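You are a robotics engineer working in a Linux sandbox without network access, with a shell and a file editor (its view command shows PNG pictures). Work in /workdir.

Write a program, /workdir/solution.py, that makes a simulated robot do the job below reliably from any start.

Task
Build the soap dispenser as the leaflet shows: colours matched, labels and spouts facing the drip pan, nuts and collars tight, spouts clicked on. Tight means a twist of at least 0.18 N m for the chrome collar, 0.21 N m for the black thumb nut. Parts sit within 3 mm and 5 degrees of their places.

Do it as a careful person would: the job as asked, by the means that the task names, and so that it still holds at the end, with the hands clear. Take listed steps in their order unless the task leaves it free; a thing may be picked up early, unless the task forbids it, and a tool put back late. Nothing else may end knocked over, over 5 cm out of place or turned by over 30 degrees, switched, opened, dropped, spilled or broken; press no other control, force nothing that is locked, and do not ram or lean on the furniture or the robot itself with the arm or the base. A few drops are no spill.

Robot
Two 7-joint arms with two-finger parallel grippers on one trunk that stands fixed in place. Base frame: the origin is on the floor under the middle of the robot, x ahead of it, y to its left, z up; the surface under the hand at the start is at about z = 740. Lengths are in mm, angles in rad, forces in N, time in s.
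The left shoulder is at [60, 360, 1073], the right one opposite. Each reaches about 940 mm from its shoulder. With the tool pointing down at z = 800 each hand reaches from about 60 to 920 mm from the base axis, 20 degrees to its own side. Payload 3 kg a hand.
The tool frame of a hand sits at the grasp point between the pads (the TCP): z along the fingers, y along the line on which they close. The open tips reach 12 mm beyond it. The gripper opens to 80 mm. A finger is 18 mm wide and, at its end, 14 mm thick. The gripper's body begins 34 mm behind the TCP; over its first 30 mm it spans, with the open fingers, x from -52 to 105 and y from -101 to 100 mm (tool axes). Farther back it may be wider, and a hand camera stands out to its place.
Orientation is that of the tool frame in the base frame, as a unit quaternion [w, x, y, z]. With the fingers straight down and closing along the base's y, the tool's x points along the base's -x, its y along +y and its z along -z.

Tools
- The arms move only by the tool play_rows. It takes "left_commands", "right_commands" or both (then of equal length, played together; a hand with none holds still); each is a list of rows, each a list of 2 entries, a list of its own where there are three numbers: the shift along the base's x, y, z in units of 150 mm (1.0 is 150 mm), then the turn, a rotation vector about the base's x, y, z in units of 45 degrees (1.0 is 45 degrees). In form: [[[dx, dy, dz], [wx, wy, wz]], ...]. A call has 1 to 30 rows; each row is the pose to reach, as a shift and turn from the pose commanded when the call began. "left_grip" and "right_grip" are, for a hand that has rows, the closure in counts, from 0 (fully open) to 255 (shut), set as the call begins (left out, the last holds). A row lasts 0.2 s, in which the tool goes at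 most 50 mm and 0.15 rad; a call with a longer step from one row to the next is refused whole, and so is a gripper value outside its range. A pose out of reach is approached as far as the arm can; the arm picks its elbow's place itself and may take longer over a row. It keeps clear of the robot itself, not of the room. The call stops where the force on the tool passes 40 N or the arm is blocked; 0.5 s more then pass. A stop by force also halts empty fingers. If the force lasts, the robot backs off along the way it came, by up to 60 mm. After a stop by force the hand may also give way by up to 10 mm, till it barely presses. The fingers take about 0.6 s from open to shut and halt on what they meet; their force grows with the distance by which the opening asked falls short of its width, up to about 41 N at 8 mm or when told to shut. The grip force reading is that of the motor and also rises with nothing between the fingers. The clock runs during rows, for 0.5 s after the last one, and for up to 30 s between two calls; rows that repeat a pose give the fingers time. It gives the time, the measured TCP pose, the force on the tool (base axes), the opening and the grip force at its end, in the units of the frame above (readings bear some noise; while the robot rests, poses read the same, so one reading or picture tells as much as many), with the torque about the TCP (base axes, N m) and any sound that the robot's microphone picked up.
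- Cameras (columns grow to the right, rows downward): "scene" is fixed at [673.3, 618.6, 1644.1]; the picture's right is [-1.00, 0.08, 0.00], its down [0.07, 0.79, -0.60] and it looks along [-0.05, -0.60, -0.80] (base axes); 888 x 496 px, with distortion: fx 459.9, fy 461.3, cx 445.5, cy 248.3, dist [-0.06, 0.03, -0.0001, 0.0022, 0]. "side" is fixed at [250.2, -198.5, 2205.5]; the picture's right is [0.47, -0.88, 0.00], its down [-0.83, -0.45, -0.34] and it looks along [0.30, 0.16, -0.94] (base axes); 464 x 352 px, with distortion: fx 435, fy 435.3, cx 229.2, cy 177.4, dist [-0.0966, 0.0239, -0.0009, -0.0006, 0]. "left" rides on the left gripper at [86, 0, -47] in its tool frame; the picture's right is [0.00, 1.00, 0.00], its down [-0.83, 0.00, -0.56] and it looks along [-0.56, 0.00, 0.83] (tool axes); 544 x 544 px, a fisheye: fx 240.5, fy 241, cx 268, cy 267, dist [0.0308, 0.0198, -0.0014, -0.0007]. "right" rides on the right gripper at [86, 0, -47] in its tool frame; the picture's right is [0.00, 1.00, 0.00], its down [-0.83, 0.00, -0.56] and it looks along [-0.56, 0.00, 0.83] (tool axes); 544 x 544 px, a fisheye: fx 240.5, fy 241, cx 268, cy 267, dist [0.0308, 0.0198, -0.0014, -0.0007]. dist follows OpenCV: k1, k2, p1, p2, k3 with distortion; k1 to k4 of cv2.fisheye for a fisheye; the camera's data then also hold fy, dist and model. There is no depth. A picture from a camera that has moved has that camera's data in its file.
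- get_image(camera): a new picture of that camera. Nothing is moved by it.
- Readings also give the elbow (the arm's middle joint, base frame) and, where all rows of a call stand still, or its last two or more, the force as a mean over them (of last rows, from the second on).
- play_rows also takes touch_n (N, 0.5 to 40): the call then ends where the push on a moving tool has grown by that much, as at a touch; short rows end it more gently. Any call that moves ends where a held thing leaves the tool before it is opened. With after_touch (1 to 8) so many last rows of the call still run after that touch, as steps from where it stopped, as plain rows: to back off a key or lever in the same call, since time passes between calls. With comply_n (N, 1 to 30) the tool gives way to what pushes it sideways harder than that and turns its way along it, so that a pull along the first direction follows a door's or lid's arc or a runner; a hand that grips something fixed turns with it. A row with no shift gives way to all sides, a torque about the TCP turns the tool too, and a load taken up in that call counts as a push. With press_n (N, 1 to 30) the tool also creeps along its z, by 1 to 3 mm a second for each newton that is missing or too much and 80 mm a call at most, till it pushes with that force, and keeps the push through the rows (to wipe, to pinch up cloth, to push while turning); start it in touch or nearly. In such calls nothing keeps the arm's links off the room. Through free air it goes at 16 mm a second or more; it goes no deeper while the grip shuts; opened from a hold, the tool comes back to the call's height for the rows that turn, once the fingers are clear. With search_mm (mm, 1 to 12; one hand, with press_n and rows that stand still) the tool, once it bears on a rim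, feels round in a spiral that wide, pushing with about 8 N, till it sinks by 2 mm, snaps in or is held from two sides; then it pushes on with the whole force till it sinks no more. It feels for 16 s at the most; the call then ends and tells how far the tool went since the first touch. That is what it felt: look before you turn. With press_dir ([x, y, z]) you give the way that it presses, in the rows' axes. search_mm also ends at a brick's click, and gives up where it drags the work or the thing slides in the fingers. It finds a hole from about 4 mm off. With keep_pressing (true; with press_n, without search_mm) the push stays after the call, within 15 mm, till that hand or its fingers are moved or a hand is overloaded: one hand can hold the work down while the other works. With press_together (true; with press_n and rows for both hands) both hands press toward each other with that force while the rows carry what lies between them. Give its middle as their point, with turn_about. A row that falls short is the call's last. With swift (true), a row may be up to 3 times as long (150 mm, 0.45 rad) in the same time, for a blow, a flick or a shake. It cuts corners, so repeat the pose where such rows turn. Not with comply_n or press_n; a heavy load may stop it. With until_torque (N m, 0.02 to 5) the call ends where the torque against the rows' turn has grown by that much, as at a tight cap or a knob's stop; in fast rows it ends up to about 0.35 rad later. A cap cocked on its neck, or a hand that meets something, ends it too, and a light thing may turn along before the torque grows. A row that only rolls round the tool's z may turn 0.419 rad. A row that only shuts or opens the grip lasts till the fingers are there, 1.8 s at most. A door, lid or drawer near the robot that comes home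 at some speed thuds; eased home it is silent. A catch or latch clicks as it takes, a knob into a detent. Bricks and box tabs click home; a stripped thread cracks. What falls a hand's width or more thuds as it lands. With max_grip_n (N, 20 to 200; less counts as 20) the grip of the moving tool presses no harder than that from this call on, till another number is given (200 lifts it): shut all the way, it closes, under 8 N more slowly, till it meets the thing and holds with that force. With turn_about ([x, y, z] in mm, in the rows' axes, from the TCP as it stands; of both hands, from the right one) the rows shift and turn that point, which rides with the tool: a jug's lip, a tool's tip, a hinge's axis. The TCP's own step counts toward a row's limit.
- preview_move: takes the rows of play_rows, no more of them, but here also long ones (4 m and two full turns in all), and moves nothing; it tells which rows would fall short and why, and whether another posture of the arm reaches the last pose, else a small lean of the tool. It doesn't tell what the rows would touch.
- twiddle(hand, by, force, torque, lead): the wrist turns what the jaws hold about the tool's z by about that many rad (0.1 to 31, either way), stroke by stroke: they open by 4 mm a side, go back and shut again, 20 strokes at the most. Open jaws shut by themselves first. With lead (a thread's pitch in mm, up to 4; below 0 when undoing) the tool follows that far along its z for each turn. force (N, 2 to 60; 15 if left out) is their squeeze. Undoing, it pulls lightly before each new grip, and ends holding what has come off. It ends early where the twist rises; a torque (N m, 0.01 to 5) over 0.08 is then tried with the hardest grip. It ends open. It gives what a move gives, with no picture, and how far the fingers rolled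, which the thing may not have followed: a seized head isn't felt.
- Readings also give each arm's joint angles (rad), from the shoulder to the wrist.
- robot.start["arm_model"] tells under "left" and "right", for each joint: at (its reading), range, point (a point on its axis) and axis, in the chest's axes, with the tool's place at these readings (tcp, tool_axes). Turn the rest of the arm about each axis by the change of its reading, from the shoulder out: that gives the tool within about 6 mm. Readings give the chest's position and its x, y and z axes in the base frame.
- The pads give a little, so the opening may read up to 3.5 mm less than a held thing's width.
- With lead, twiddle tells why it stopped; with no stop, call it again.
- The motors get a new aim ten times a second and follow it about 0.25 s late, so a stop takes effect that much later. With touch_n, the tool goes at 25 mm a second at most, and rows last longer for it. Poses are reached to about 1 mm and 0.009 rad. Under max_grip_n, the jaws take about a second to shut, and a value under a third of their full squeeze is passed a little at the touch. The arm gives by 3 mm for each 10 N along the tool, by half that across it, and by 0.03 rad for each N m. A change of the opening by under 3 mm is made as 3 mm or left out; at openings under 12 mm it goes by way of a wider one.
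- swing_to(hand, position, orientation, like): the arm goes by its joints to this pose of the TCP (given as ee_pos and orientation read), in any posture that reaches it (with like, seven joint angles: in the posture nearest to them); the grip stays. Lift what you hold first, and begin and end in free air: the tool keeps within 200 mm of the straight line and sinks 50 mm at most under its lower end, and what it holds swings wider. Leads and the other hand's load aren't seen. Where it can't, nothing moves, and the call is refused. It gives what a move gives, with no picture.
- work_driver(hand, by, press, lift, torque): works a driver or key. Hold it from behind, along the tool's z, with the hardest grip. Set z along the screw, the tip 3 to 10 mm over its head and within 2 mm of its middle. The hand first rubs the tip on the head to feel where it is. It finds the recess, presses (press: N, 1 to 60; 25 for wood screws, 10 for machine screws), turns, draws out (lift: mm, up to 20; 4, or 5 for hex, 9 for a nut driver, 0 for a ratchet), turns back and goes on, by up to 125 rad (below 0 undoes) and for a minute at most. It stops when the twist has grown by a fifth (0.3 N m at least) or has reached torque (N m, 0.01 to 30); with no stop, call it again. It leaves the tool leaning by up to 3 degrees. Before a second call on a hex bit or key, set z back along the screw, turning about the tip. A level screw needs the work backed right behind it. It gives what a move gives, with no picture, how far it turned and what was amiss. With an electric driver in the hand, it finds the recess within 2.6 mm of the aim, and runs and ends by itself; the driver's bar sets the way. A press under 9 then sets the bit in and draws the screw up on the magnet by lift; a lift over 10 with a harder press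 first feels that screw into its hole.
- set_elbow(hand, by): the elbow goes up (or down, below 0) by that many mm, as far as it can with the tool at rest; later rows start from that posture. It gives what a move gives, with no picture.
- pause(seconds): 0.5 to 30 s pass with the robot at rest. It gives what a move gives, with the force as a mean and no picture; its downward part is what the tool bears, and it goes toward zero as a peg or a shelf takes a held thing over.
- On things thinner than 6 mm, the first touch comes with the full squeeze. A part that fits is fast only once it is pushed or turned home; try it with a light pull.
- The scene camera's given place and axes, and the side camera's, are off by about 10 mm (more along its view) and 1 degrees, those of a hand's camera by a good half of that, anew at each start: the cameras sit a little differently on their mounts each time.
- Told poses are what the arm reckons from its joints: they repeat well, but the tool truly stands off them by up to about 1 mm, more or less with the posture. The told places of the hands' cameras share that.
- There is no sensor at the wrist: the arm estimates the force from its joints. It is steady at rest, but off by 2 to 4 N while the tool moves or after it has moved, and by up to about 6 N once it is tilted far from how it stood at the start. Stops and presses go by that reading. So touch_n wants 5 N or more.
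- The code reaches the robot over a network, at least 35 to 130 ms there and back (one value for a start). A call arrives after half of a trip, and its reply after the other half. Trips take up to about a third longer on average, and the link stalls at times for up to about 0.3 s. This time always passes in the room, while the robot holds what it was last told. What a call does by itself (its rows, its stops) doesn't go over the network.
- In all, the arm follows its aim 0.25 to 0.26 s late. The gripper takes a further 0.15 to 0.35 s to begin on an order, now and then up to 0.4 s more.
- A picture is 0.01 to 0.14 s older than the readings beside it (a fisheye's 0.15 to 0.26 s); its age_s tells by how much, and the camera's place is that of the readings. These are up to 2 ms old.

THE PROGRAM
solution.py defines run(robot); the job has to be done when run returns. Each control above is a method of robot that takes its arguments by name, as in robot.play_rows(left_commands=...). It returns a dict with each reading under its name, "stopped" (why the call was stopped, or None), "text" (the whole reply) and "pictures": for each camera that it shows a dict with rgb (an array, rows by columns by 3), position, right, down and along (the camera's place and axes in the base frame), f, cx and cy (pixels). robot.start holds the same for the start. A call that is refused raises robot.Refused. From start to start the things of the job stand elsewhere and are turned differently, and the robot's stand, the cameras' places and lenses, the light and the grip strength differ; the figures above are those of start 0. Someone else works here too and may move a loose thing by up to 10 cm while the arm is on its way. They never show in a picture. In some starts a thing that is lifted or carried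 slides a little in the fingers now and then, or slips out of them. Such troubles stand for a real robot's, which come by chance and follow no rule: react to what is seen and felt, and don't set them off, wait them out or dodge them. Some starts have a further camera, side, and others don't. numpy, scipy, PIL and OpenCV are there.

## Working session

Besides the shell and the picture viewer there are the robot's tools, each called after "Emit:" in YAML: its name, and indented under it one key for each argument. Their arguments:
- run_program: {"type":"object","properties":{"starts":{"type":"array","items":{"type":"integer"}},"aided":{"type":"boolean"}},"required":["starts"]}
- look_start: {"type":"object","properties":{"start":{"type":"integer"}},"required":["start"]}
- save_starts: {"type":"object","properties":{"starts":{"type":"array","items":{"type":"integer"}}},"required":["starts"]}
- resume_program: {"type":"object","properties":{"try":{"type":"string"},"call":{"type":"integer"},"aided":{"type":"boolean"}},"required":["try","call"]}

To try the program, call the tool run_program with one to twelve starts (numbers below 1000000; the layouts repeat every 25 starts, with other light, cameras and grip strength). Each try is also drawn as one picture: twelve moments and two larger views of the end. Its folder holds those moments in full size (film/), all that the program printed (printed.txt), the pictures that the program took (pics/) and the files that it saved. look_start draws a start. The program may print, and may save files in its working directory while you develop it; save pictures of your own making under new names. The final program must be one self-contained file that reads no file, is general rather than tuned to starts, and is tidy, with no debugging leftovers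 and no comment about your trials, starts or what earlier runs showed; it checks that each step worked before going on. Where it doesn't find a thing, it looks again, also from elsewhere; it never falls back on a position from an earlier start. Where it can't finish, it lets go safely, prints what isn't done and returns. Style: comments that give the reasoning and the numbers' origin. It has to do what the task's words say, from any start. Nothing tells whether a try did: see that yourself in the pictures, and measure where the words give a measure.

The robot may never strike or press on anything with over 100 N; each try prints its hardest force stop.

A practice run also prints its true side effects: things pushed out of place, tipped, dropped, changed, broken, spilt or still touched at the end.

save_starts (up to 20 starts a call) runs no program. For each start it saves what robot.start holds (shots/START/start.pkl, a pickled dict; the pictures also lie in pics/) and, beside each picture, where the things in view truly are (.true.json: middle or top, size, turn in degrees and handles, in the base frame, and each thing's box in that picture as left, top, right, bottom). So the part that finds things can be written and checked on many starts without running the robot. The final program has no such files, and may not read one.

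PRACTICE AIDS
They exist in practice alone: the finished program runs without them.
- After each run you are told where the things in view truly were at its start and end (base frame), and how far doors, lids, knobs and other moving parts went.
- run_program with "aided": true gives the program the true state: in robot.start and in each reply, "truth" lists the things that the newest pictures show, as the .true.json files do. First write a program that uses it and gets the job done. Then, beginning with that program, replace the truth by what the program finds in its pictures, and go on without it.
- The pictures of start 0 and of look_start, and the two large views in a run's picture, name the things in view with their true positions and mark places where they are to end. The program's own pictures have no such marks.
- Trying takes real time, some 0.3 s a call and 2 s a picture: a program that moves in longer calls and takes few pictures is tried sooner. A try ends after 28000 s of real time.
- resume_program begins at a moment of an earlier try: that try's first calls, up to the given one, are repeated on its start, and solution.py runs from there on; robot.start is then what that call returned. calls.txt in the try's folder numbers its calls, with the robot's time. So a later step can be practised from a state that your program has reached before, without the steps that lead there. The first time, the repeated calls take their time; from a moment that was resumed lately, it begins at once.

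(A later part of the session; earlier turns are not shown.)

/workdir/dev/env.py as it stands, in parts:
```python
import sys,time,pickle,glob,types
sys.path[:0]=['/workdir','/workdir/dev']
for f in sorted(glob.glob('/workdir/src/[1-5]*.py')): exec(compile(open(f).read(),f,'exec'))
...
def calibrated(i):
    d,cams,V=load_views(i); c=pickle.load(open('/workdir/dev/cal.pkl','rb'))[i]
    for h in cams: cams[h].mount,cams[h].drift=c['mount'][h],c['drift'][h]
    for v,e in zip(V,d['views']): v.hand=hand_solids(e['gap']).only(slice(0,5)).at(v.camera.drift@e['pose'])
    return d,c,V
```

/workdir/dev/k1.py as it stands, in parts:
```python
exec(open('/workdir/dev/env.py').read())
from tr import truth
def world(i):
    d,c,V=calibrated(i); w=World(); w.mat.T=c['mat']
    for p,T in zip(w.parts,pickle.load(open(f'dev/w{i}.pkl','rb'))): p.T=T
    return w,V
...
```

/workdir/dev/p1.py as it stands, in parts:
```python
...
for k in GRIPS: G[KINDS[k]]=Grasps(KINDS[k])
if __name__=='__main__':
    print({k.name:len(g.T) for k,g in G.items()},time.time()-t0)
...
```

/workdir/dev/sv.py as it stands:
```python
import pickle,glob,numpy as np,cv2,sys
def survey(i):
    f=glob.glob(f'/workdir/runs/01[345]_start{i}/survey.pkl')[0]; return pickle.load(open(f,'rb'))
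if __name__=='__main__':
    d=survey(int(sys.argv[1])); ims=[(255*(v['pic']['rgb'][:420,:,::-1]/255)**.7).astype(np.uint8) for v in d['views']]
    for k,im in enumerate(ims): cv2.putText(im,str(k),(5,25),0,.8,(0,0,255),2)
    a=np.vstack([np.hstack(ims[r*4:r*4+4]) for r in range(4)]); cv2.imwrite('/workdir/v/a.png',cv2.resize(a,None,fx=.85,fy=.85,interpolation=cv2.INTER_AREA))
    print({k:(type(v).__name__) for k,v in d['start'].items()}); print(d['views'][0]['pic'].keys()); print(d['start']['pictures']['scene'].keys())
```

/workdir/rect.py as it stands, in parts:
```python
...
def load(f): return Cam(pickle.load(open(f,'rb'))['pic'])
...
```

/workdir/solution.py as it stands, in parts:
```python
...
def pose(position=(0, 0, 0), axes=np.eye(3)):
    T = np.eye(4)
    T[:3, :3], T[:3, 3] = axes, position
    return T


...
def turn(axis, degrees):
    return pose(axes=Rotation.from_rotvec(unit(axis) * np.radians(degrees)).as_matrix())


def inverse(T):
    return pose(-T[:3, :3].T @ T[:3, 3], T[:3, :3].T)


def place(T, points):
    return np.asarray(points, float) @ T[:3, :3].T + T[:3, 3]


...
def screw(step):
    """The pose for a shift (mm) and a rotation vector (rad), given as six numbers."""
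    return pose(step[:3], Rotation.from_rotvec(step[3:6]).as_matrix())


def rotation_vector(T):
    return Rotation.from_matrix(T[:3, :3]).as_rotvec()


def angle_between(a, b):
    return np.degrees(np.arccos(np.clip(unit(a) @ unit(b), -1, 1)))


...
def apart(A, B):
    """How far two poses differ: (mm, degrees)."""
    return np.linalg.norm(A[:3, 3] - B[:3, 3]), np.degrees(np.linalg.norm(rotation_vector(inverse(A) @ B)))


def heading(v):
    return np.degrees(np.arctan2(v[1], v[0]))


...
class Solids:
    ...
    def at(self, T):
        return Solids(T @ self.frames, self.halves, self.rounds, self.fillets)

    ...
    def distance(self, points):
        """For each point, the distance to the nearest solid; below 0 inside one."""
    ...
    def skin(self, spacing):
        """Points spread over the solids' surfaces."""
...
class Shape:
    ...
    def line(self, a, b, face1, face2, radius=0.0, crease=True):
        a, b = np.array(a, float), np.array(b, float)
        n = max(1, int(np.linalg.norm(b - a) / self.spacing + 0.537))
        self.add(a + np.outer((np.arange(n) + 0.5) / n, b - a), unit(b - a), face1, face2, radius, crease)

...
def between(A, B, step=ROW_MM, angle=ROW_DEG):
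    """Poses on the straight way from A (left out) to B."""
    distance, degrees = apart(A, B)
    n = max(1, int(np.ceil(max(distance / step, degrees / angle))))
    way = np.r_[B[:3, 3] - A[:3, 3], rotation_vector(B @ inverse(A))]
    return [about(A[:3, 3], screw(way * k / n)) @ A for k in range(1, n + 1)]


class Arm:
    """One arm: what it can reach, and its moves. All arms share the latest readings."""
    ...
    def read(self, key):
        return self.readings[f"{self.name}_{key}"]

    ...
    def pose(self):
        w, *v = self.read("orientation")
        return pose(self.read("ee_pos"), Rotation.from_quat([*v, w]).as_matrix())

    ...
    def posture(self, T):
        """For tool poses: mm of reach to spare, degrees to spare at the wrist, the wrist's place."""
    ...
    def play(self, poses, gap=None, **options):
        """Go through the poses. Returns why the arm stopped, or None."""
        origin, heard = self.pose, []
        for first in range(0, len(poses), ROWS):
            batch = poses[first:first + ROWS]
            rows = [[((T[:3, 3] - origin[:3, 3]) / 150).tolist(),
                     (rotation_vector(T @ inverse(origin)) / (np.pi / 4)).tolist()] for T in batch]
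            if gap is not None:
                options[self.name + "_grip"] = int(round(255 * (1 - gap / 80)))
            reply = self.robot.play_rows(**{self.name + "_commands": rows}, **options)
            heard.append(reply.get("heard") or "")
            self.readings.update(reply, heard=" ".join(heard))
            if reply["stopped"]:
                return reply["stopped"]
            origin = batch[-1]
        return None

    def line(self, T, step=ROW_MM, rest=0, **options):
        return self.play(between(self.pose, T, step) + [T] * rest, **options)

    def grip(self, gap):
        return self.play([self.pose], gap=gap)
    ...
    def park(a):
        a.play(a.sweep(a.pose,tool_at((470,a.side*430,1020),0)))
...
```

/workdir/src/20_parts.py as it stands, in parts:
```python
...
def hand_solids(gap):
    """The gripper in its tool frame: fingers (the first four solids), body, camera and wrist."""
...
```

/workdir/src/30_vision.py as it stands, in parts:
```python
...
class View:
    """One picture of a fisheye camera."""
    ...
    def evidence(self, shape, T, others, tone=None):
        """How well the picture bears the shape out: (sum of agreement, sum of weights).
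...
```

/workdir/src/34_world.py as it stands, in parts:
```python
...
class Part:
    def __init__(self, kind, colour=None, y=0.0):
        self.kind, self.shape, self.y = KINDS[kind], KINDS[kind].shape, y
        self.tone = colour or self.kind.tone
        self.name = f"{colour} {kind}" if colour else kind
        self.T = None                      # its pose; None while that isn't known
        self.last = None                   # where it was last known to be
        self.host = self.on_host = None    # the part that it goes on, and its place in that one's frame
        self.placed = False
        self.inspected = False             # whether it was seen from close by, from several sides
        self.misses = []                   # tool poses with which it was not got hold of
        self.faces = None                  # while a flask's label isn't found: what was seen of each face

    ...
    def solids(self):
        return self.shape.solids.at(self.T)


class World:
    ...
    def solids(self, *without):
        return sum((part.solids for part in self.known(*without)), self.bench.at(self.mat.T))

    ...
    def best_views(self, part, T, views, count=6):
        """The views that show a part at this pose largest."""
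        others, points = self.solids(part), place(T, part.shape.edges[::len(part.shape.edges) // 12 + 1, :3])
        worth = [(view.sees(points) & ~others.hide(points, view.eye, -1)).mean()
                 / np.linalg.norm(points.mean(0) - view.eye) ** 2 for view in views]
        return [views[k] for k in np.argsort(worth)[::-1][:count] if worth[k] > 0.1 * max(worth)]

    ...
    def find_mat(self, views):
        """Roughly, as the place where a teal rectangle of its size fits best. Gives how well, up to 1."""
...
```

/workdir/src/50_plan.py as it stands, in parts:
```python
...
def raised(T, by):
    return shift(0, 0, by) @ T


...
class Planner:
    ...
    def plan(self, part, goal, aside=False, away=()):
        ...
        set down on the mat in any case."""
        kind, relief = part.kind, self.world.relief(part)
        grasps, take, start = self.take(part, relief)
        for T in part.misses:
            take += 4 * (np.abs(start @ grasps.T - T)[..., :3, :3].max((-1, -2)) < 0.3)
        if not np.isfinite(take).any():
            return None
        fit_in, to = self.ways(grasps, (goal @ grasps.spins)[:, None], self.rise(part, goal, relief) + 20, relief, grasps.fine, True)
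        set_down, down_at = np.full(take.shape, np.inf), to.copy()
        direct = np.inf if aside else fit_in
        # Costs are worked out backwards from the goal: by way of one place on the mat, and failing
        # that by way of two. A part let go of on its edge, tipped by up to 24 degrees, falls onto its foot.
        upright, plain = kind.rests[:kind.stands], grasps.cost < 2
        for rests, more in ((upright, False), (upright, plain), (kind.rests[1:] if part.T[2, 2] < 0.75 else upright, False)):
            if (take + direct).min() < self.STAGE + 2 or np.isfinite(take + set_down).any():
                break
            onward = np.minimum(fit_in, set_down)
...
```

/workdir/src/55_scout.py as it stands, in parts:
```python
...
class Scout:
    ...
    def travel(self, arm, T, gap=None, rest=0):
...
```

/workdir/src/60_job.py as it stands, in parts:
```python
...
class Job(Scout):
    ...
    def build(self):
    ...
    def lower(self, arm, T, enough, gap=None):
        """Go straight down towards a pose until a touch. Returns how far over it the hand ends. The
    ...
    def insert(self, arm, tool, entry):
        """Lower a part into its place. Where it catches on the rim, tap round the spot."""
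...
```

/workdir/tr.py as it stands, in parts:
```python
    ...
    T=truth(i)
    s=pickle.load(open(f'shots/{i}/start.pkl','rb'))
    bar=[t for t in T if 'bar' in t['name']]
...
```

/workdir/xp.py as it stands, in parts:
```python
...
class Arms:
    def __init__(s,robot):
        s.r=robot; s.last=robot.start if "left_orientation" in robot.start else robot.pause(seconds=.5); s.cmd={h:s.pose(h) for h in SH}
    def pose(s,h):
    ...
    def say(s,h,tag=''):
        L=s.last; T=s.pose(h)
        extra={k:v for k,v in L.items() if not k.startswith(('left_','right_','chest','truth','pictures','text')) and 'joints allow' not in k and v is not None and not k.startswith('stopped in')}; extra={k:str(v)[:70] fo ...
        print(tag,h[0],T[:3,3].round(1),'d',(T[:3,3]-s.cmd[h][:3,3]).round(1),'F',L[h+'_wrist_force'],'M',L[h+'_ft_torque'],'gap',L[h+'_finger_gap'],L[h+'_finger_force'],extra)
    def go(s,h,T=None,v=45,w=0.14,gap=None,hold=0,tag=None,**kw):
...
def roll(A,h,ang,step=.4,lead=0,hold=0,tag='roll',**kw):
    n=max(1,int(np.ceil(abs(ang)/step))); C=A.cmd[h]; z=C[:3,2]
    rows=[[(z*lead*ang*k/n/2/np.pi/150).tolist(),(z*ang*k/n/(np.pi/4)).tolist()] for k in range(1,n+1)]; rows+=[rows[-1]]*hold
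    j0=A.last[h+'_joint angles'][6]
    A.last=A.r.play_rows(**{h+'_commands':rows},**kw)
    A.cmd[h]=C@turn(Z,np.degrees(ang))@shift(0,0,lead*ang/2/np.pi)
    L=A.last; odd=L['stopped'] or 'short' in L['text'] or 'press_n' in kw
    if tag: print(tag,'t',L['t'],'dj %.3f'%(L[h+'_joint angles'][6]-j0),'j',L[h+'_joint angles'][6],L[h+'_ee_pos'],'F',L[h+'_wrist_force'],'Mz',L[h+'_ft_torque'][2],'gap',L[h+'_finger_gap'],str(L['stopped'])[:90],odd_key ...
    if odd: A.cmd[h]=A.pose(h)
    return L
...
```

```bash
cd /workdir && cat > dev/sub.py <<'EOF'
def sub(f,a,b):
    f='/workdir/src/'+[x for x in __import__('os').listdir('/workdir/src') if x.startswith(str(f))][0]
    s=open(f).read(); assert s.count(a)==1,(f,a,s.count(a)); open(f,'w').write(s.replace(a,b))
EOF
python - <<'EOF'
import sys; sys.path.insert(0,'dev')
from sub import sub
sub(60,'''            if not stopped or short <= enough or before - arm.pose[2, 3] < 0.8:
                break
        return short
''','''            if not stopped and short > 1.5:                      # it bears on something: ease off
                arm.play([raised(arm.pose, short - 0.5)])
            if not stopped or short <= enough or before - arm.pose[2, 3] < 0.8:
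                break
        return short
''')
sub(60,'short = self.lower(arm, raised(tool, -5), 8) - 5','short = self.lower(arm, raised(tool, -7), 10) - 7')
sub(60,'if self.lower(arm, raised(aim, -4), 6) - 4 < 2.2:','if self.lower(arm, raised(aim, -7), 9) - 7 < 2.2:')
sub(60,'''        arm.line(raised(tool, ENTRY["spout"] + 3), 5)
        for depth in (5, 8, 11):
            arm.play(between(arm.pose, raised(tool, -depth), 3), touch_n=24)
            if "snap" in self.readings["heard"] or arm.pose[2, 3] > tool[2, 3] + 6:
                break
        snapped = "snap" in self.readings["heard"]
        arm.line(arm.pose)
        return snapped
''','''        self.lower(arm, raised(tool, ENTRY["spout"] + 3), 1)
        for depth in (8, 12):
            arm.play(between(arm.pose, raised(tool, -depth), 3) + [raised(tool, -depth), raised(tool, -depth / 2), tool], touch_n=24)
            if "snap" in self.readings["heard"]:
                return True
            if arm.pose[2, 3] > tool[2, 3] + 6:
                break
        return False
''')
sub(60,'''            arm.play([tool @ turn(Z, at())], width + 10)
            twist = 0.25 * (torque - arm.read("ft_torque")[2]) + 0.75 * (arm.read("joint angles")[6] - joint) * self.SPRING(arm)
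''','''            arm.grip(width + 10)
            twist = 0.25 * (torque - arm.read("ft_torque")[2]) + 0.75 * arm.side * (joint - arm.read("joint angles")[6]) / 0.03
''')
sub(60,'''
    SPRING = staticmethod(lambda arm: 1 / 0.03)
''','')
sub(40,'''        """Go through the poses. Returns why the arm stopped, or None."""''','''        """Go through the poses. Returns why the arm stopped, or None. The rows are reckoned from the
        measured pose, which takes out what the arm fell short by; under load its aim stays ahead."""''')
EOF
cat > dev/70_dev.py <<'EOF'


# ---- development only
import pickle, sys, time, traceback
LOG = open('log.txt', 'w', buffering=1)
class Recorder:
    def __init__(s, robot): s.r, s.start, s.Refused, s.calls, s.truth, s.t, s.npic = robot, robot.start, robot.Refused, [], [], 0, 0
    def __getattr__(s, name):
        def call(**k):
            try: r = getattr(s.r, name)(**k)
            except s.Refused as e: s.calls.append((name, k, str(e))); log('REFUSED', str(e)[:200]); raise
            q = dict(r); s.t = r.get('t', s.t)
            if q.get('pictures'):
                q['pictures'] = {c: dict(p, rgb=cv2.imencode('.png', p['rgb'], [cv2.IMWRITE_PNG_COMPRESSION, 1])[1]) for c, p in q['pictures'].items()}; s.npic += 1
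            if r.get('truth') and name == 'get_image': s.truth = r['truth']
            s.calls.append((name, k, q)); return r
        return call
REC = None
def log(*a): print('%d|%.0f' % (len(REC.calls), REC.t), *a, file=LOG)
def f1(v): return ','.join('%.1f' % x for x in np.ravel(v))
def short(p): return ((p.tone or '')[:1] if p.tone in POCKETS else '') + p.kind.name
def terr(p, T):
    m = place(T, p.kind.middle); c = [np.array(t['centre']) - m for t in REC.truth if p.kind.name in t['name'] and (p.tone not in POCKETS or p.tone in t['name'])]
    return 'tru ' + f1(min(c, key=np.linalg.norm)) if c else ''
def wrap_(cls, name, after=None, before=None):
    f = getattr(cls, name)
    def g(*a, **k):
        caller = sys._getframe(1).f_code.co_name; b = before(caller, *a, **k) if before else None
        r = f(*a, **k)
        if after: after(caller, b, r, *a, **k)
        return r
    setattr(cls, name, g)
def a_refine(caller, b, r, w, p, T, views, doubt, *a, **k):
    if caller not in ('refine_resting',):
        log('  fit', caller, short(p), 'e%.2f' % r[0], 'd', f1(place(r[1], p.kind.middle) - place(T, p.kind.middle)), 'r', f1(np.degrees(rotation_vector(r[1] @ inverse(T)))), terr(p, r[1]), 'pic', REC.npic - 1)
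        FITS.append((caller, w.parts.index(p), REC.npic - 1, T, r[1], r[0], [q.T for q in w.parts]))
FITS = []
wrap_(World, 'refine', a_refine)
def a_play(caller, b, r, arm, poses, gap=None, **k):
    d = arm.pose[:3, 3] - poses[-1][:3, 3]
    log('   ', arm.name[0], caller, len(poses), f1(arm.pose[:3, 3]), 'd', f1(d), 'a%.1f' % apart(arm.pose, poses[-1])[1], 'F', f1(arm.read('wrist_force')), 'Mz%.2f' % arm.read('ft_torque')[2], 'j%.3f' % arm.read('joint angles')[6], 'g%.1f/%.0f' % (arm.gap, arm.read('finger_force')), (r or '')[15:75], arm.readings['heard'].strip())
wrap_(Arm, 'play', a_play)
def a_plan(caller, b, m, P, p, goal, aside=False, away=()):
    lean = lambda T: angle_between(T[:3, 2], -Z)
    log('PLAN', short(p), f1(p.middle), 't%.0f' % angle_between(p.T[:3, 2], Z), 'aside' * bool(aside), 'None' if m is None else '%s lean %.0f>%.0f w%.0f/%.0f %s cost %.1f' % (m.arm.name, lean(m.start @ m.grasp), lean(m.to @ m.grasp), m.width, m.opening, 'final' if m.final else 'to ' + f1(m.to[:2, 3]), m.cost))
wrap_(Planner, 'plan', a_plan)
def b_search(caller, w, parts, *a): return list(parts), time.process_time()
def a_search(caller, b, r, w, parts, views, *a):
    log('SEARCH', caller, '%.0fs' % (time.process_time() - b[1]), '; '.join(short(p) + (' None' if p.T is None else ' %s t%.0f e%.2f %s' % (f1(p.middle), angle_between(p.T[:3, 2], Z), w.evidence(p, p.T, w.best_views(p, p.T, views)), terr(p, p.T) if len(b[0]) < 5 else '')) for p in b[0]))
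wrap_(World, 'search', a_search, b_search)
wrap_(World, 'find_mat', lambda c, b, r, w, v: log('MAT %.2f' % r, f1(w.mat.T[:2, 3]), heading(w.mat.T[:3, 0])))
wrap_(World, 'find_label', lambda c, b, r, w, f, v: log('LABEL', short(f), 'ok' if f.faces is None else f1(f.faces * 10)))
for n in ('tighten', 'review', 'inspect', 'look_for_label', 'let_go', 'survey', 'make_room'):
    if hasattr(Job, n): wrap_(Job, n, None, lambda c, j, *a, n=n, **k: log(n.upper(), short(a[0]) if a and isinstance(a[0], Part) else ''))
_run, _print = run, print
def run(robot):
    global REC, print
    REC = Recorder(robot); t0 = time.time()
    def print(*a, **k):
        if 'file' not in k: log('PRINT', *a); a = ('%d|%.0f' % (len(REC.calls), REC.t), *a)
        _print(*a, **k)
    try: _run(REC)
    except Exception: _print(traceback.format_exc()[-900:]); log(traceback.format_exc())
    finally:
        _print('t %.0f calls %d pics %d wall %.0f cpu %.0f' % (REC.t, len(REC.calls), REC.npic, time.time() - t0, time.process_time()))
        pickle.dump(dict(start=dict(robot.start), calls=REC.calls, fits=FITS), open('rec.pkl', 'wb'))
EOF
cat > mk.sh <<'EOF'
cd /workdir; cat src/*.py > solution.py; [ "$1" = final ] || cat dev/70_dev.py >> solution.py; python -m pyflakes solution.py 2>/dev/null | head; python -c "compile(open('solution.py').read(),'s','exec')"; wc -l solution.py
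EOF
cat > dev/fake.py <<'EOF'
# kinematic stand-in: checks row limits, code paths and clearances; no vision
import sys,os; os.chdir('/workdir')
exec(open('/workdir/dev/env.py').read().replace('[1-5]*','[1-6]*'))
class Fake:
    class Refused(Exception): pass
    def __init__(s,i):
        s.start=pickle.load(open(f'shots/{i}/start.pkl','rb')); s.rd={k:v for k,v in s.start.items() if k.startswith(('left','right'))}; s.t=0; s.n=0; s.worst=(1e3,); s.turned=0
    def play_rows(s,**k):
        h='left' if 'left_commands' in k else 'right'; arm=s.job.arms[h=='right']; A=arm.told; prev=A; rows=k[h+'_commands']; assert len(rows)<=30; s.n+=1; s.t+=.6+.2*len(rows); stopped=None; heard=''
        fr=sys._getframe(2); names=[]
        while fr: names.append(fr.f_code.co_name); fr=fr.f_back
        gap=s.rd[h+'_finger_gap']
        if h+'_grip' in k: gap=80*(1-k[h+'_grip']/255); gap=arm.width-.5 if gap<1 else gap; s.t+=.5*(len(rows)==1)
        w=s.job.world; sol=w.solids() if w.mat.T is not None and 'travel' in names else None
        for d,r in rows:
            T=pose(A[:3,3]+150*np.array(d),screw(np.r_[0,0,0,np.array(r)*np.pi/4])[:3,:3]@A[:3,:3]); mm,dg=apart(prev,T)
            if mm>50 or dg>(24 if 'tighten' in names and 'travel' not in names else 8.59): print('STEP',mm,dg,names[:4])
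            l,g,_=arm.posture(T)
            if (l<2 or g<10) and w.mat.T is not None: print('REACH %.1f %.1f'%(l,g),T[:3,3].round(),names[:4]); break
            if sol is not None:
                P=place(T,hand_solids(gap).skin(12))
                if arm.part: P=np.r_[P,place(T@arm.hold,arm.part.kind.skin[::7])]
                s.worst=min(s.worst,(round(sol.distance(P).min(),1),s.n,names[2:4]))
            prev=T
        if 'touch_n' in k and 'lower' in names and ('set_down' in names or 'insert' in names) and fr_enough(sys._getframe(2))>5: T=raised(T,7); stopped='touch'
        if 'snap' in names: heard='snap'
        j=list(s.rd[h+'_joint angles']); 
        if 'tighten' in names and k.get(h+'_grip',255)<250 and 'travel' not in names:
            s.turned+=1
            if s.turned%4 in(3,0): j[6]-=arm.side*.012
        q=Rotation.from_matrix(T[:3,:3]).as_quat(); s.rd.update({h+'_ee_pos':list(T[:3,3]),h+'_orientation':[q[3],*q[:3]],h+'_finger_gap':gap,h+'_joint angles':j})
        return dict(s.rd,stopped=stopped,heard=heard)
def fr_enough(f): return f.f_locals.get('enough',0)
def go(i):
    r=Fake(i); j=Job(r); r.job=j; w=j.world; c=pickle.load(open('dev/cal.pkl','rb'))[i]; rng=np.random.default_rng(i); t0=time.time(); ev=[]
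    def begin():
        for a in j.arms: j.park(a)
        w.mat.T=c['mat']
        for p,T in zip(w.parts,pickle.load(open(f'dev/w{i}.pkl','rb'))): p.T=T
        for f in w.flasks: f.T=f.T@turn(Z,90*rng.integers(4))
    def look(arm,T=None,gap=None):
        if T is not None: j.park(j.arms[arm is j.arms[0]]); j.travel(arm,T,gap,rest=2)
        r.t+=.3
    j.begin=begin; j.look=look; w.refine=lambda p,T,*a:(1,T); w.evidence=lambda *a:1; j.inspect=lambda p:setattr(p,'inspected',True)
    pk=j.pick
    def pick(p,m): ev.append(p.kind.name[:3]+m.arm.name[0].upper()*1+'' +('' if m.final else '*')); pk(p,m)
    j.pick=pick
    try: j.build()
    except Trouble as e: print('STOP',e)
    print(i,'t %.0f calls %d cpu %.0f'%(r.t,r.n,time.time()-t0),r.worst,' '.join(e for e in ev if '*' in e),flush=True)
if __name__=='__main__':
    for a in sys.argv[1:]: go(int(a))
EOF
(python dev/fake.py 0 2 2>&1 | tail -20) & (python dev/fake.py 1 3 2>&1 | tail -20); wait
cat > dev/k2.py <<'EOF'
exec(open('/workdir/dev/env.py').read())
for i in range(0,25,3):
    s=pickle.load(open(f'shots/{i}/start.pkl','rb')); c=pickle.load(open('dev/cal.pkl','rb'))[i]; arms=[Arm(None,s,h,s['arm_model'][h]) for h in('left','right')]
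    w=World(); t=time.time(); e=w.find_mat([View(s['pictures'][a.name],a.camera,a.told,80) for a in arms]); print(i,'%.2f'%e,w.mat.T[:2,3]-[748,c['y0']],heading(w.mat.T[:3,0]),'%.1f'%(time.time()-t))
EOF
python dev/k2.py
```

```text
1 t 792 calls 379 cpu 30 (np.float64(9.9), 229, ['approach', 'bring']) barR* flaL* colR* spoR*
3 t 790 calls 378 cpu 30 (np.float64(9.2), 120, ['fit_in', 'bring']) barR* flaL* nutL* colL*
0 t 838 calls 394 cpu 37 (np.float64(11.5), 33, ['fit_in', 'bring']) barR* flaL* colL* spoR* spoL*
2 t 801 calls 382 cpu 30 (np.float64(8.1), 366, ['fit_in', 'bring']) barR* colL* colL* spoR*
0 0.60 [-13.   0.] 0.0 0.2
3 0.66 [-13.   5.] 0.0 0.2
6 0.64 [-8. -5.] 0.0 0.2
9 0.60 [-8. -5.] 0.0 0.2
12 0.66 [-3.  5.] 0.0 0.2
15 0.60 [-13.   0.] 0.0 0.2
18 0.63 [-13. -10.] 0.0 0.2
21 0.64 [-13.   5.] 0.0 0.2
24 0.64 [-3.  5.] 0.0 0.2
```

```bash
cd /workdir && bash mk.sh
```

```text
2060 solution.py
```

Emit:
run_program:
  starts: [0,1,2,3,4,5]
  aided: true

```text
start 0: the program ran to its end; ended at 98 s after 42 calls; force stops 0; side effects: none; picture: runs/016_start0/film.png
truly, at the start (base frame, mm): white drip pan middle [623.0, -60.0, 755.0], turned -90.0 degrees; steel grid middle [674.0, -449.0, 758.0], turned -89.0 degrees; green flask middle [791.0, 227.0, 803.0], turned -113.0 degrees; green name tile middle [628.0, 285.0, 762.0], turned -90.0 degrees; white pump middle [858.0, -290.0, 812.0], turned -90.0 degrees; orange flask middle [853.0, 295.0, 803.0], turned -90.0 degrees; orange name tile middle [628.0, 145.0, 762.0], turned -90.0 degrees; white pump middle [858.0, -345.0, 812.0], turned -90.0 degrees; purple flask middle [785.0, 141.0, 803.0], turned 82.0 degrees; purple name tile middle [628.0, 215.0, 762.0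], turned -90.0 degrees; white pump middle [858.0, -400.0, 812.0], turned -90.0 degrees; steel locking bar middle [871.0, -60.0, 762.0], turned -90.0 degrees; chrome collar middle [602.0, 357.0, 749.0], turned 118.0 degrees; green spout middle [576.0, -377.0, 749.0], turned -104.0 degrees; chrome collar middle [771.0, 309.0, 757.0], turned 61.0 degrees; orange spout middle [717.0, -270.0, 759.0], turned -57.0 degrees
truly, at the end (base frame, mm): white drip pan middle [646.0, 5.0, 755.0], turned -91.0 degrees; steel grid middle [674.0, -449.0, 758.0], turned -89.0 degrees; green flask middle [791.0, 227.0, 803.0], turned -114.0 degrees; green name tile middle [628.0, 285.0, 762.0], turned -90.0 degrees; white pump middle [858.0, -290.0, 812.0], turned -90.0 degrees; orange flask middle [853.0, 295.0, 803.0], turned -90.0 degrees; orange name tile middle [628.0, 145.0, 762.0], turned -90.0 degrees; white pump middle [858.0, -345.0, 812.0], turned -90.0 degrees; purple flask middle [785.0, 141.0, 803.0], turned 82.0 degrees; purple name tile middle [628.0, 215.0, 762.0], turned -90.0 degrees; white pump middle [858.0, -400.0, 812.0], turned -90.0 degrees; steel locking bar middle [871.0, -60.0, 762.0], turned -90.0 degrees; chrome collar middle [602.0, 357.0, 749.0], turned 118.0 degrees; green spout middle [576.0, -377.0, 749.0], turned -104.0 degrees; chrome collar middle [771.0, 309.0, 757.0], turned 61.0 degrees; orange spout middle [717.0, -270.0, 759.0], turned -57.0 degrees
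 File "solution.py", line 1719, in build
    self.bring(part)
    ~~~~~~~~~~^^^^^^
  File "solution.py", line 1769, in bring
    if move and self.approach(part, move):
                ~~~~~~~~~~~~~^^^^^^^^^^^^
  File "solution.py", line 1808, in approach
    self.review(part.middle)
    ~~~~~~~~~~~^^^^^^^^^^^^^
  File "solution.py", line 2023, in g
    r = f(*a, **k)
  File "solution.py", line 1640, in review
    views = self.look_round(spots[spots[:, 2] > TABLE], 5, (HIGH, HIGH + 45))
  File "solution.py", line 1631, in look_round
    chosen.sort(key=lambda c: (c[2] is not chosen[0][2], c[2].twist(c[3])))
    ~~~~~~~~~~~^^^^^^^^^^^^^^^^^^^^^^^^^^^^^^^^^^^^^^^^^^^^^^^^^^^^^^^^^^^^
  File "solution.py", line 1631, in <lambda>
    chosen.sort(key=lambda c: (c[2] is not chosen[0][2], c[2].twist(c[3])))
                                           ~~~~~~^^^
IndexError: list index out of range

t 97 calls 42 pics 19 wall 180 cpu 37

start 1: the program ran to its end; ended at 367 s after 241 calls; force stops 0; side effects: none; picture: runs/016_start1/film.png
truly, at the start (base frame, mm): white drip pan middle [623.0, -60.0, 755.0], turned -90.0 degrees; steel grid middle [611.0, -406.0, 758.0], turned 62.0 degrees; green flask middle [853.0, 220.0, 803.0], turned -90.0 degrees; green name tile middle [628.0, 285.0, 762.0], turned -90.0 degrees; white pump middle [858.0, -290.0, 812.0], turned -90.0 degrees; orange flask middle [718.0, 363.0, 795.0], turned -176.0 degrees; orange name tile middle [628.0, 145.0, 762.0], turned -90.0 degrees; white pump middle [858.0, -345.0, 812.0], turned -90.0 degrees; purple flask middle [794.0, 146.0, 803.0], turned -68.0 degrees; purple name tile middle [628.0, 215.0, 762.0], turned -90.0 degrees; white pump middle [858.0,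 -400.0, 812.0], turned -90.0 degrees; steel locking bar middle [871.0, -60.0, 762.0], turned -90.0 degrees; chrome collar middle [780.0, 347.0, 749.0], turned -42.0 degrees; green spout middle [755.0, -390.0, 759.0], turned -7.0 degrees; chrome collar middle [849.0, 309.0, 757.0], turned -115.0 degrees; orange spout middle [723.0, -260.0, 759.0], turned -87.0 degrees
truly, at the end (base frame, mm): white drip pan middle [714.0, -60.0, 767.0], turned -90.0 degrees; steel grid middle [713.0, -61.0, 774.0], turned 90.0 degrees; green flask middle [783.0, 12.0, 815.0], turned -90.0 degrees; green name tile middle [749.0, 12.0, 774.0], turned -89.0 degrees; white pump middle [858.0, -290.0, 812.0], turned -90.0 degrees; orange flask middle [718.0, 363.0, 795.0], turned -176.0 degrees; orange name tile middle [749.0, -60.0, 774.0], turned -90.0 degrees; white pump middle [858.0, -345.0, 812.0], turned -90.0 degrees; purple flask middle [794.0, 146.0, 803.0], turned -68.0 degrees; purple name tile middle [749.0, -132.0, 774.0], turned -90.0 degrees; white pump middle [858.0, -400.0, 812.0], turned -90.0 degrees; steel locking bar middle [635.0, -253.0, 750.0], turned 90.0 degrees; chrome collar middle [780.0, 347.0, 749.0], turned -42.0 degrees; green spout middle [755.0, -390.0, 759.0], turned -7.0 degrees; chrome collar middle [849.0, 309.0, 757.0], turned -115.0 degrees; orange spout middle [723.0, -260.0, 759.0], turned -87.0 degrees
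build
    self.bring(part)
    ~~~~~~~~~~^^^^^^
  File "solution.py", line 1765, in bring
    self.look_for_label(part)
    ~~~~~~~~~~~~~~~~~~~^^^^^^
  File "solution.py", line 2023, in g
    r = f(*a, **k)
  File "solution.py", line 1679, in look_for_label
    self.find_labels(self.look_round(points, min(len(faces), 2), (HIGH - 60, HIGH - 15, HIGH + 30), normals, flask))
                     ~~~~~~~~~~~~~~~^^^^^^^^^^^^^^^^^^^^^^^^^^^^^^^^^^^^^^^^^^^^^^^^^^^^^^^^^^^^^^^^^^^^^^^^^^^^^^^
  File "solution.py", line 1631, in look_round
    chosen.sort(key=lambda c: (c[2] is not chosen[0][2], c[2].twist(c[3])))
    ~~~~~~~~~~~^^^^^^^^^^^^^^^^^^^^^^^^^^^^^^^^^^^^^^^^^^^^^^^^^^^^^^^^^^^^
  File "solution.py", line 1631, in <lambda>
    chosen.sort(key=lambda c: (c[2] is not chosen[0][2], c[2].twist(c[3])))
                                           ~~~~~~^^^
IndexError: list index out of range

t 367 calls 241 pics 39 wall 690 cpu 41

start 2: the program ran to its end; ended at 654 s after 486 calls; force stops 0; side effects: none; picture: runs/016_start2/film.png
truly, at the start (base frame, mm): white drip pan middle [600.0, -23.0, 755.0], turned -101.0 degrees; steel grid middle [665.0, -323.0, 758.0], turned 82.0 degrees; green flask middle [855.0, 186.0, 803.0], turned 128.0 degrees; green name tile middle [628.0, 285.0, 762.0], turned -90.0 degrees; white pump middle [858.0, -290.0, 812.0], turned -90.0 degrees; orange flask middle [800.0, 312.0, 803.0], turned 163.0 degrees; orange name tile middle [628.0, 145.0, 762.0], turned -90.0 degrees; white pump middle [858.0, -345.0, 812.0], turned -90.0 degrees; purple flask middle [958.0, 297.0, 795.0], turned -84.0 degrees; purple name tile middle [628.0, 215.0, 762.0], turned -90.0 degrees; white pump middle [858.0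, -400.0, 812.0], turned -90.0 degrees; steel locking bar middle [871.0, -60.0, 762.0], turned -90.0 degrees; chrome collar middle [773.0, 150.0, 757.0], turned -90.0 degrees; green spout middle [771.0, -359.0, 759.0], turned 38.0 degrees; chrome collar middle [692.0, 169.0, 757.0], turned -31.0 degrees; orange spout middle [750.0, -275.0, 759.0], turned -90.0 degrees
truly, at the end (base frame, mm): white drip pan middle [713.0, -60.0, 767.0], turned -90.0 degrees; steel grid middle [713.0, -59.0, 774.0], turned 90.0 degrees; green flask middle [783.0, 12.0, 815.0], turned -89.0 degrees; green name tile middle [748.0, 13.0, 774.0], turned -90.0 degrees; white pump middle [858.0, -290.0, 812.0], turned -90.0 degrees; orange flask middle [800.0, 312.0, 803.0], turned 163.0 degrees; orange name tile middle [748.0, -60.0, 774.0], turned -90.0 degrees; white pump middle [858.0, -345.0, 812.0], turned -90.0 degrees; purple flask middle [958.0, 297.0, 795.0], turned -84.0 degrees; purple name tile middle [749.0, -132.0, 774.0], turned -90.0 degrees; white pump middle [858.0, -400.0, 812.0], turned -90.0 degrees; steel locking bar middle [635.0, -221.0, 750.0], turned 90.0 degrees; chrome collar middle [773.0, 150.0, 757.0], turned -90.0 degrees; green spout middle [771.0, -359.0, 759.0], turned 38.0 degrees; chrome collar middle [692.0, 169.0, 757.0], turned -31.0 degrees; orange spout middle [750.0, -275.0, 759.0], turned -90.0 degrees
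176|244 pan: it does not go in
build
    self.bring(part)
    ~~~~~~~~~~^^^^^^
  File "solution.py", line 1765, in bring
    self.look_for_label(part)
    ~~~~~~~~~~~~~~~~~~~^^^^^^
  File "solution.py", line 2023, in g
    r = f(*a, **k)
  File "solution.py", line 1679, in look_for_label
    self.find_labels(self.look_round(points, min(len(faces), 2), (HIGH - 60, HIGH - 15, HIGH + 30), normals, flask))
                     ~~~~~~~~~~~~~~~^^^^^^^^^^^^^^^^^^^^^^^^^^^^^^^^^^^^^^^^^^^^^^^^^^^^^^^^^^^^^^^^^^^^^^^^^^^^^^^
  File "solution.py", line 1631, in look_round
    chosen.sort(key=lambda c: (c[2] is not chosen[0][2], c[2].twist(c[3])))
    ~~~~~~~~~~~^^^^^^^^^^^^^^^^^^^^^^^^^^^^^^^^^^^^^^^^^^^^^^^^^^^^^^^^^^^^
  File "solution.py", line 1631, in <lambda>
    chosen.sort(key=lambda c: (c[2] is not chosen[0][2], c[2].twist(c[3])))
                                           ~~~~~~^^^
IndexError: list index out of range

t 653 calls 486 pics 45 wall 1384 cpu 50

start 3: the program ran to its end; ended at 148 s after 83 calls; force stops 0; side effects: none; picture: runs/016_start3/film.png
truly, at the start (base frame, mm): white drip pan middle [617.0, 7.0, 755.0], turned -109.0 degrees; steel grid middle [671.0, -326.0, 758.0], turned 93.0 degrees; green flask middle [877.0, 272.0, 803.0], turned 53.0 degrees; green name tile middle [628.0, 285.0, 762.0], turned -90.0 degrees; white pump middle [858.0, -290.0, 812.0], turned -90.0 degrees; orange flask middle [760.0, 365.0, 795.0], turned 147.0 degrees; orange name tile middle [628.0, 145.0, 762.0], turned -90.0 degrees; white pump middle [858.0, -345.0, 812.0], turned -90.0 degrees; purple flask middle [951.0, 222.0, 795.0], turned -92.0 degrees; purple name tile middle [628.0, 215.0, 762.0], turned -90.0 degrees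; white pump middle [858.0, -400.0, 812.0], turned -90.0 degrees; steel locking bar middle [871.0, -60.0, 762.0], turned -90.0 degrees; chrome collar middle [773.0, 150.0, 757.0], turned -90.0 degrees; green spout middle [788.0, -441.0, 759.0], turned -58.0 degrees; chrome collar middle [824.0, 168.0, 757.0], turned -177.0 degrees; orange spout middle [623.0, -155.0, 759.0], turned 13.0 degrees
truly, at the end (base frame, mm): white drip pan middle [714.0, -60.0, 767.0], turned -90.0 degrees; steel grid middle [722.0, -346.0, 758.0], turned 89.0 degrees; green flask middle [877.0, 272.0, 803.0], turned 53.0 degrees; green name tile middle [628.0, 285.0, 762.0], turned -90.0 degrees; white pump middle [858.0, -290.0, 812.0], turned -90.0 degrees; orange flask middle [760.0, 365.0, 795.0], turned 147.0 degrees; orange name tile middle [628.0, 145.0, 762.0], turned -90.0 degrees; white pump middle [858.0, -345.0, 812.0], turned -90.0 degrees; purple flask middle [951.0, 222.0, 795.0], turned -92.0 degrees; purple name tile middle [628.0, 215.0, 762.0], turned -90.0 degrees; white pump middle [858.0, -400.0, 812.0], turned -90.0 degrees; steel locking bar middle [871.0, -60.0, 762.0], turned -90.0 degrees; chrome collar middle [773.0, 150.0, 757.0], turned -90.0 degrees; green spout middle [788.0, -441.0, 759.0], turned -58.0 degrees; chrome collar middle [824.0, 168.0, 757.0], turned -177.0 degrees; orange spout middle [623.0, -155.0, 759.0], turned 13.0 degrees
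run
    job.build()
    ~~~~~~~~~^^
  File "solution.py", line 1719, in build
    self.bring(part)
    ~~~~~~~~~~^^^^^^
  File "solution.py", line 1770, in bring
    self.pick(part, move)
    ~~~~~~~~~^^^^^^^^^^^^
  File "solution.py", line 1830, in pick
    self.review(part.middle)
    ~~~~~~~~~~~^^^^^^^^^^^^^
  File "solution.py", line 2023, in g
    r = f(*a, **k)
  File "solution.py", line 1640, in review
    views = self.look_round(spots[spots[:, 2] > TABLE], 5, (HIGH, HIGH + 45))
  File "solution.py", line 1631, in look_round
    chosen.sort(key=lambda c: (c[2] is not chosen[0][2], c[2].twist(c[3])))
    ~~~~~~~~~~~^^^^^^^^^^^^^^^^^^^^^^^^^^^^^^^^^^^^^^^^^^^^^^^^^^^^^^^^^^^^
  File "solution.py", line 1631, in <lambda>
    chosen.sort(key=lambda c: (c[2] is not chosen[0][2], c[2].twist(c[3])))
                                           ~~~~~~^^^
IndexError: list index out of range

t 148 calls 83 pics 23 wall 280 cpu 40

start 4: the program ran to its end; ended at 129 s after 63 calls; force stops 0; side effects: none; picture: runs/016_start4/film.png
truly, at the start (base frame, mm): white drip pan middle [623.0, -60.0, 755.0], turned -90.0 degrees; steel grid middle [628.0, -320.0, 758.0], turned -90.0 degrees; green flask middle [861.0, 160.0, 803.0], turned -92.0 degrees; green name tile middle [628.0, 285.0, 762.0], turned -90.0 degrees; white pump middle [858.0, -290.0, 812.0], turned -90.0 degrees; orange flask middle [807.0, 287.0, 803.0], turned -98.0 degrees; orange name tile middle [628.0, 145.0, 762.0], turned -90.0 degrees; white pump middle [858.0, -345.0, 812.0], turned -90.0 degrees; purple flask middle [932.0, 233.0, 800.0], turned -134.0 degrees; purple name tile middle [628.0, 215.0, 762.0], turned -90.0 degrees; white pump middle [858.0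, -400.0, 812.0], turned -90.0 degrees; steel locking bar middle [871.0, -60.0, 762.0], turned -90.0 degrees; chrome collar middle [724.0, 179.0, 757.0], turned 170.0 degrees; green spout middle [844.0, -545.0, 751.0], turned 66.0 degrees; chrome collar middle [798.0, 156.0, 757.0], turned 50.0 degrees; orange spout middle [787.0, -271.0, 759.0], turned -49.0 degrees
truly, at the end (base frame, mm): white drip pan middle [714.0, -61.0, 767.0], turned -90.0 degrees; steel grid middle [689.0, -337.0, 758.0], turned -94.0 degrees; green flask middle [861.0, 160.0, 803.0], turned -92.0 degrees; green name tile middle [628.0, 285.0, 762.0], turned -90.0 degrees; white pump middle [858.0, -290.0, 812.0], turned -90.0 degrees; orange flask middle [807.0, 287.0, 803.0], turned -98.0 degrees; orange name tile middle [628.0, 145.0, 762.0], turned -90.0 degrees; white pump middle [858.0, -345.0, 812.0], turned -90.0 degrees; purple flask middle [932.0, 233.0, 800.0], turned -134.0 degrees; purple name tile middle [628.0, 215.0, 762.0], turned -90.0 degrees; white pump middle [858.0, -400.0, 812.0], turned -90.0 degrees; steel locking bar middle [871.0, -60.0, 762.0], turned -90.0 degrees; chrome collar middle [724.0, 179.0, 757.0], turned 170.0 degrees; green spout middle [844.0, -545.0, 751.0], turned 66.0 degrees; chrome collar middle [798.0, 156.0, 757.0], turned 50.0 degrees; orange spout middle [787.0, -271.0, 759.0], turned -49.0 degrees
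 File "solution.py", line 1719, in build
    self.bring(part)
    ~~~~~~~~~~^^^^^^
  File "solution.py", line 1769, in bring
    if move and self.approach(part, move):
                ~~~~~~~~~~~~~^^^^^^^^^^^^
  File "solution.py", line 1808, in approach
    self.review(part.middle)
    ~~~~~~~~~~~^^^^^^^^^^^^^
  File "solution.py", line 2023, in g
    r = f(*a, **k)
  File "solution.py", line 1640, in review
    views = self.look_round(spots[spots[:, 2] > TABLE], 5, (HIGH, HIGH + 45))
  File "solution.py", line 1631, in look_round
    chosen.sort(key=lambda c: (c[2] is not chosen[0][2], c[2].twist(c[3])))
    ~~~~~~~~~~~^^^^^^^^^^^^^^^^^^^^^^^^^^^^^^^^^^^^^^^^^^^^^^^^^^^^^^^^^^^^
  File "solution.py", line 1631, in <lambda>
    chosen.sort(key=lambda c: (c[2] is not chosen[0][2], c[2].twist(c[3])))
                                           ~~~~~~^^^
IndexError: list index out of range

t 129 calls 63 pics 22 wall 226 cpu 38

start 5: the program ran to its end; ended at 444 s after 322 calls; force stops 0; side effects: none; picture: runs/016_start5/film.png
truly, at the start (base frame, mm): white drip pan middle [610.0, -79.0, 755.0], turned 105.0 degrees; steel grid middle [628.0, -320.0, 758.0], turned -90.0 degrees; green flask middle [894.0, 246.0, 803.0], turned -135.0 degrees; green name tile middle [628.0, 285.0, 762.0], turned -90.0 degrees; white pump middle [858.0, -290.0, 812.0], turned -90.0 degrees; orange flask middle [684.0, 167.0, 803.0], turned -48.0 degrees; orange name tile middle [628.0, 145.0, 762.0], turned -90.0 degrees; white pump middle [858.0, -345.0, 812.0], turned -90.0 degrees; purple flask middle [853.0, 145.0, 803.0], turned -90.0 degrees; purple name tile middle [628.0, 215.0, 762.0], turned -90.0 degrees; white pump middle [858.0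, -400.0, 812.0], turned -90.0 degrees; steel locking bar middle [871.0, -60.0, 762.0], turned -90.0 degrees; chrome collar middle [773.0, 150.0, 757.0], turned -90.0 degrees; green spout middle [756.0, -493.0, 751.0], turned -123.0 degrees; chrome collar middle [589.0, 208.0, 757.0], turned 172.0 degrees; orange spout middle [702.0, -278.0, 759.0], turned -88.0 degrees
truly, at the end (base frame, mm): white drip pan middle [714.0, -60.0, 767.0], turned 90.0 degrees; steel grid middle [715.0, -60.0, 774.0], turned -90.0 degrees; green flask middle [894.0, 246.0, 803.0], turned -135.0 degrees; green name tile middle [748.0, 12.0, 774.0], turned -90.0 degrees; white pump middle [858.0, -290.0, 812.0], turned -90.0 degrees; orange flask middle [684.0, 167.0, 803.0], turned -48.0 degrees; orange name tile middle [749.0, -60.0, 774.0], turned -90.0 degrees; white pump middle [858.0, -345.0, 812.0], turned -90.0 degrees; purple flask middle [853.0, 145.0, 803.0], turned -90.0 degrees; purple name tile middle [615.0, 243.0, 756.0], turned -115.0 degrees; white pump middle [858.0, -400.0, 812.0], turned -90.0 degrees; steel locking bar middle [871.0, -60.0, 762.0], turned -90.0 degrees; chrome collar middle [773.0, 150.0, 757.0], turned -90.0 degrees; green spout middle [756.0, -493.0, 751.0], turned -123.0 degrees; chrome collar middle [589.0, 208.0, 757.0], turned 173.0 degrees; orange spout middle [702.0, -278.0, 759.0], turned -88.0 degrees
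289|389 purple tile: it does not go in
run
    job.build()
    ~~~~~~~~~^^
  File "solution.py", line 1719, in build
    self.bring(part)
    ~~~~~~~~~~^^^^^^
  File "solution.py", line 1770, in bring
    self.pick(part, move)
    ~~~~~~~~~^^^^^^^^^^^^
  File "solution.py", line 1830, in pick
    self.review(part.middle)
    ~~~~~~~~~~~^^^^^^^^^^^^^
  File "solution.py", line 2023, in g
    r = f(*a, **k)
  File "solution.py", line 1640, in review
    views = self.look_round(spots[spots[:, 2] > TABLE], 5, (HIGH, HIGH + 45))
  File "solution.py", line 1631, in look_round
    chosen.sort(key=lambda c: (c[2] is not chosen[0][2], c[2].twist(c[3])))
    ~~~~~~~~~~~^^^^^^^^^^^^^^^^^^^^^^^^^^^^^^^^^^^^^^^^^^^^^^^^^^^^^^^^^^^^
  File "solution.py", line 1631, in <lambda>
    chosen.sort(key=lambda c: (c[2] is not chosen[0][2], c[2].twist(c[3])))
                                           ~~~~~~^^^
IndexError: list index out of range

t 444 calls 322 pics 45 wall 825 cpu 42
```

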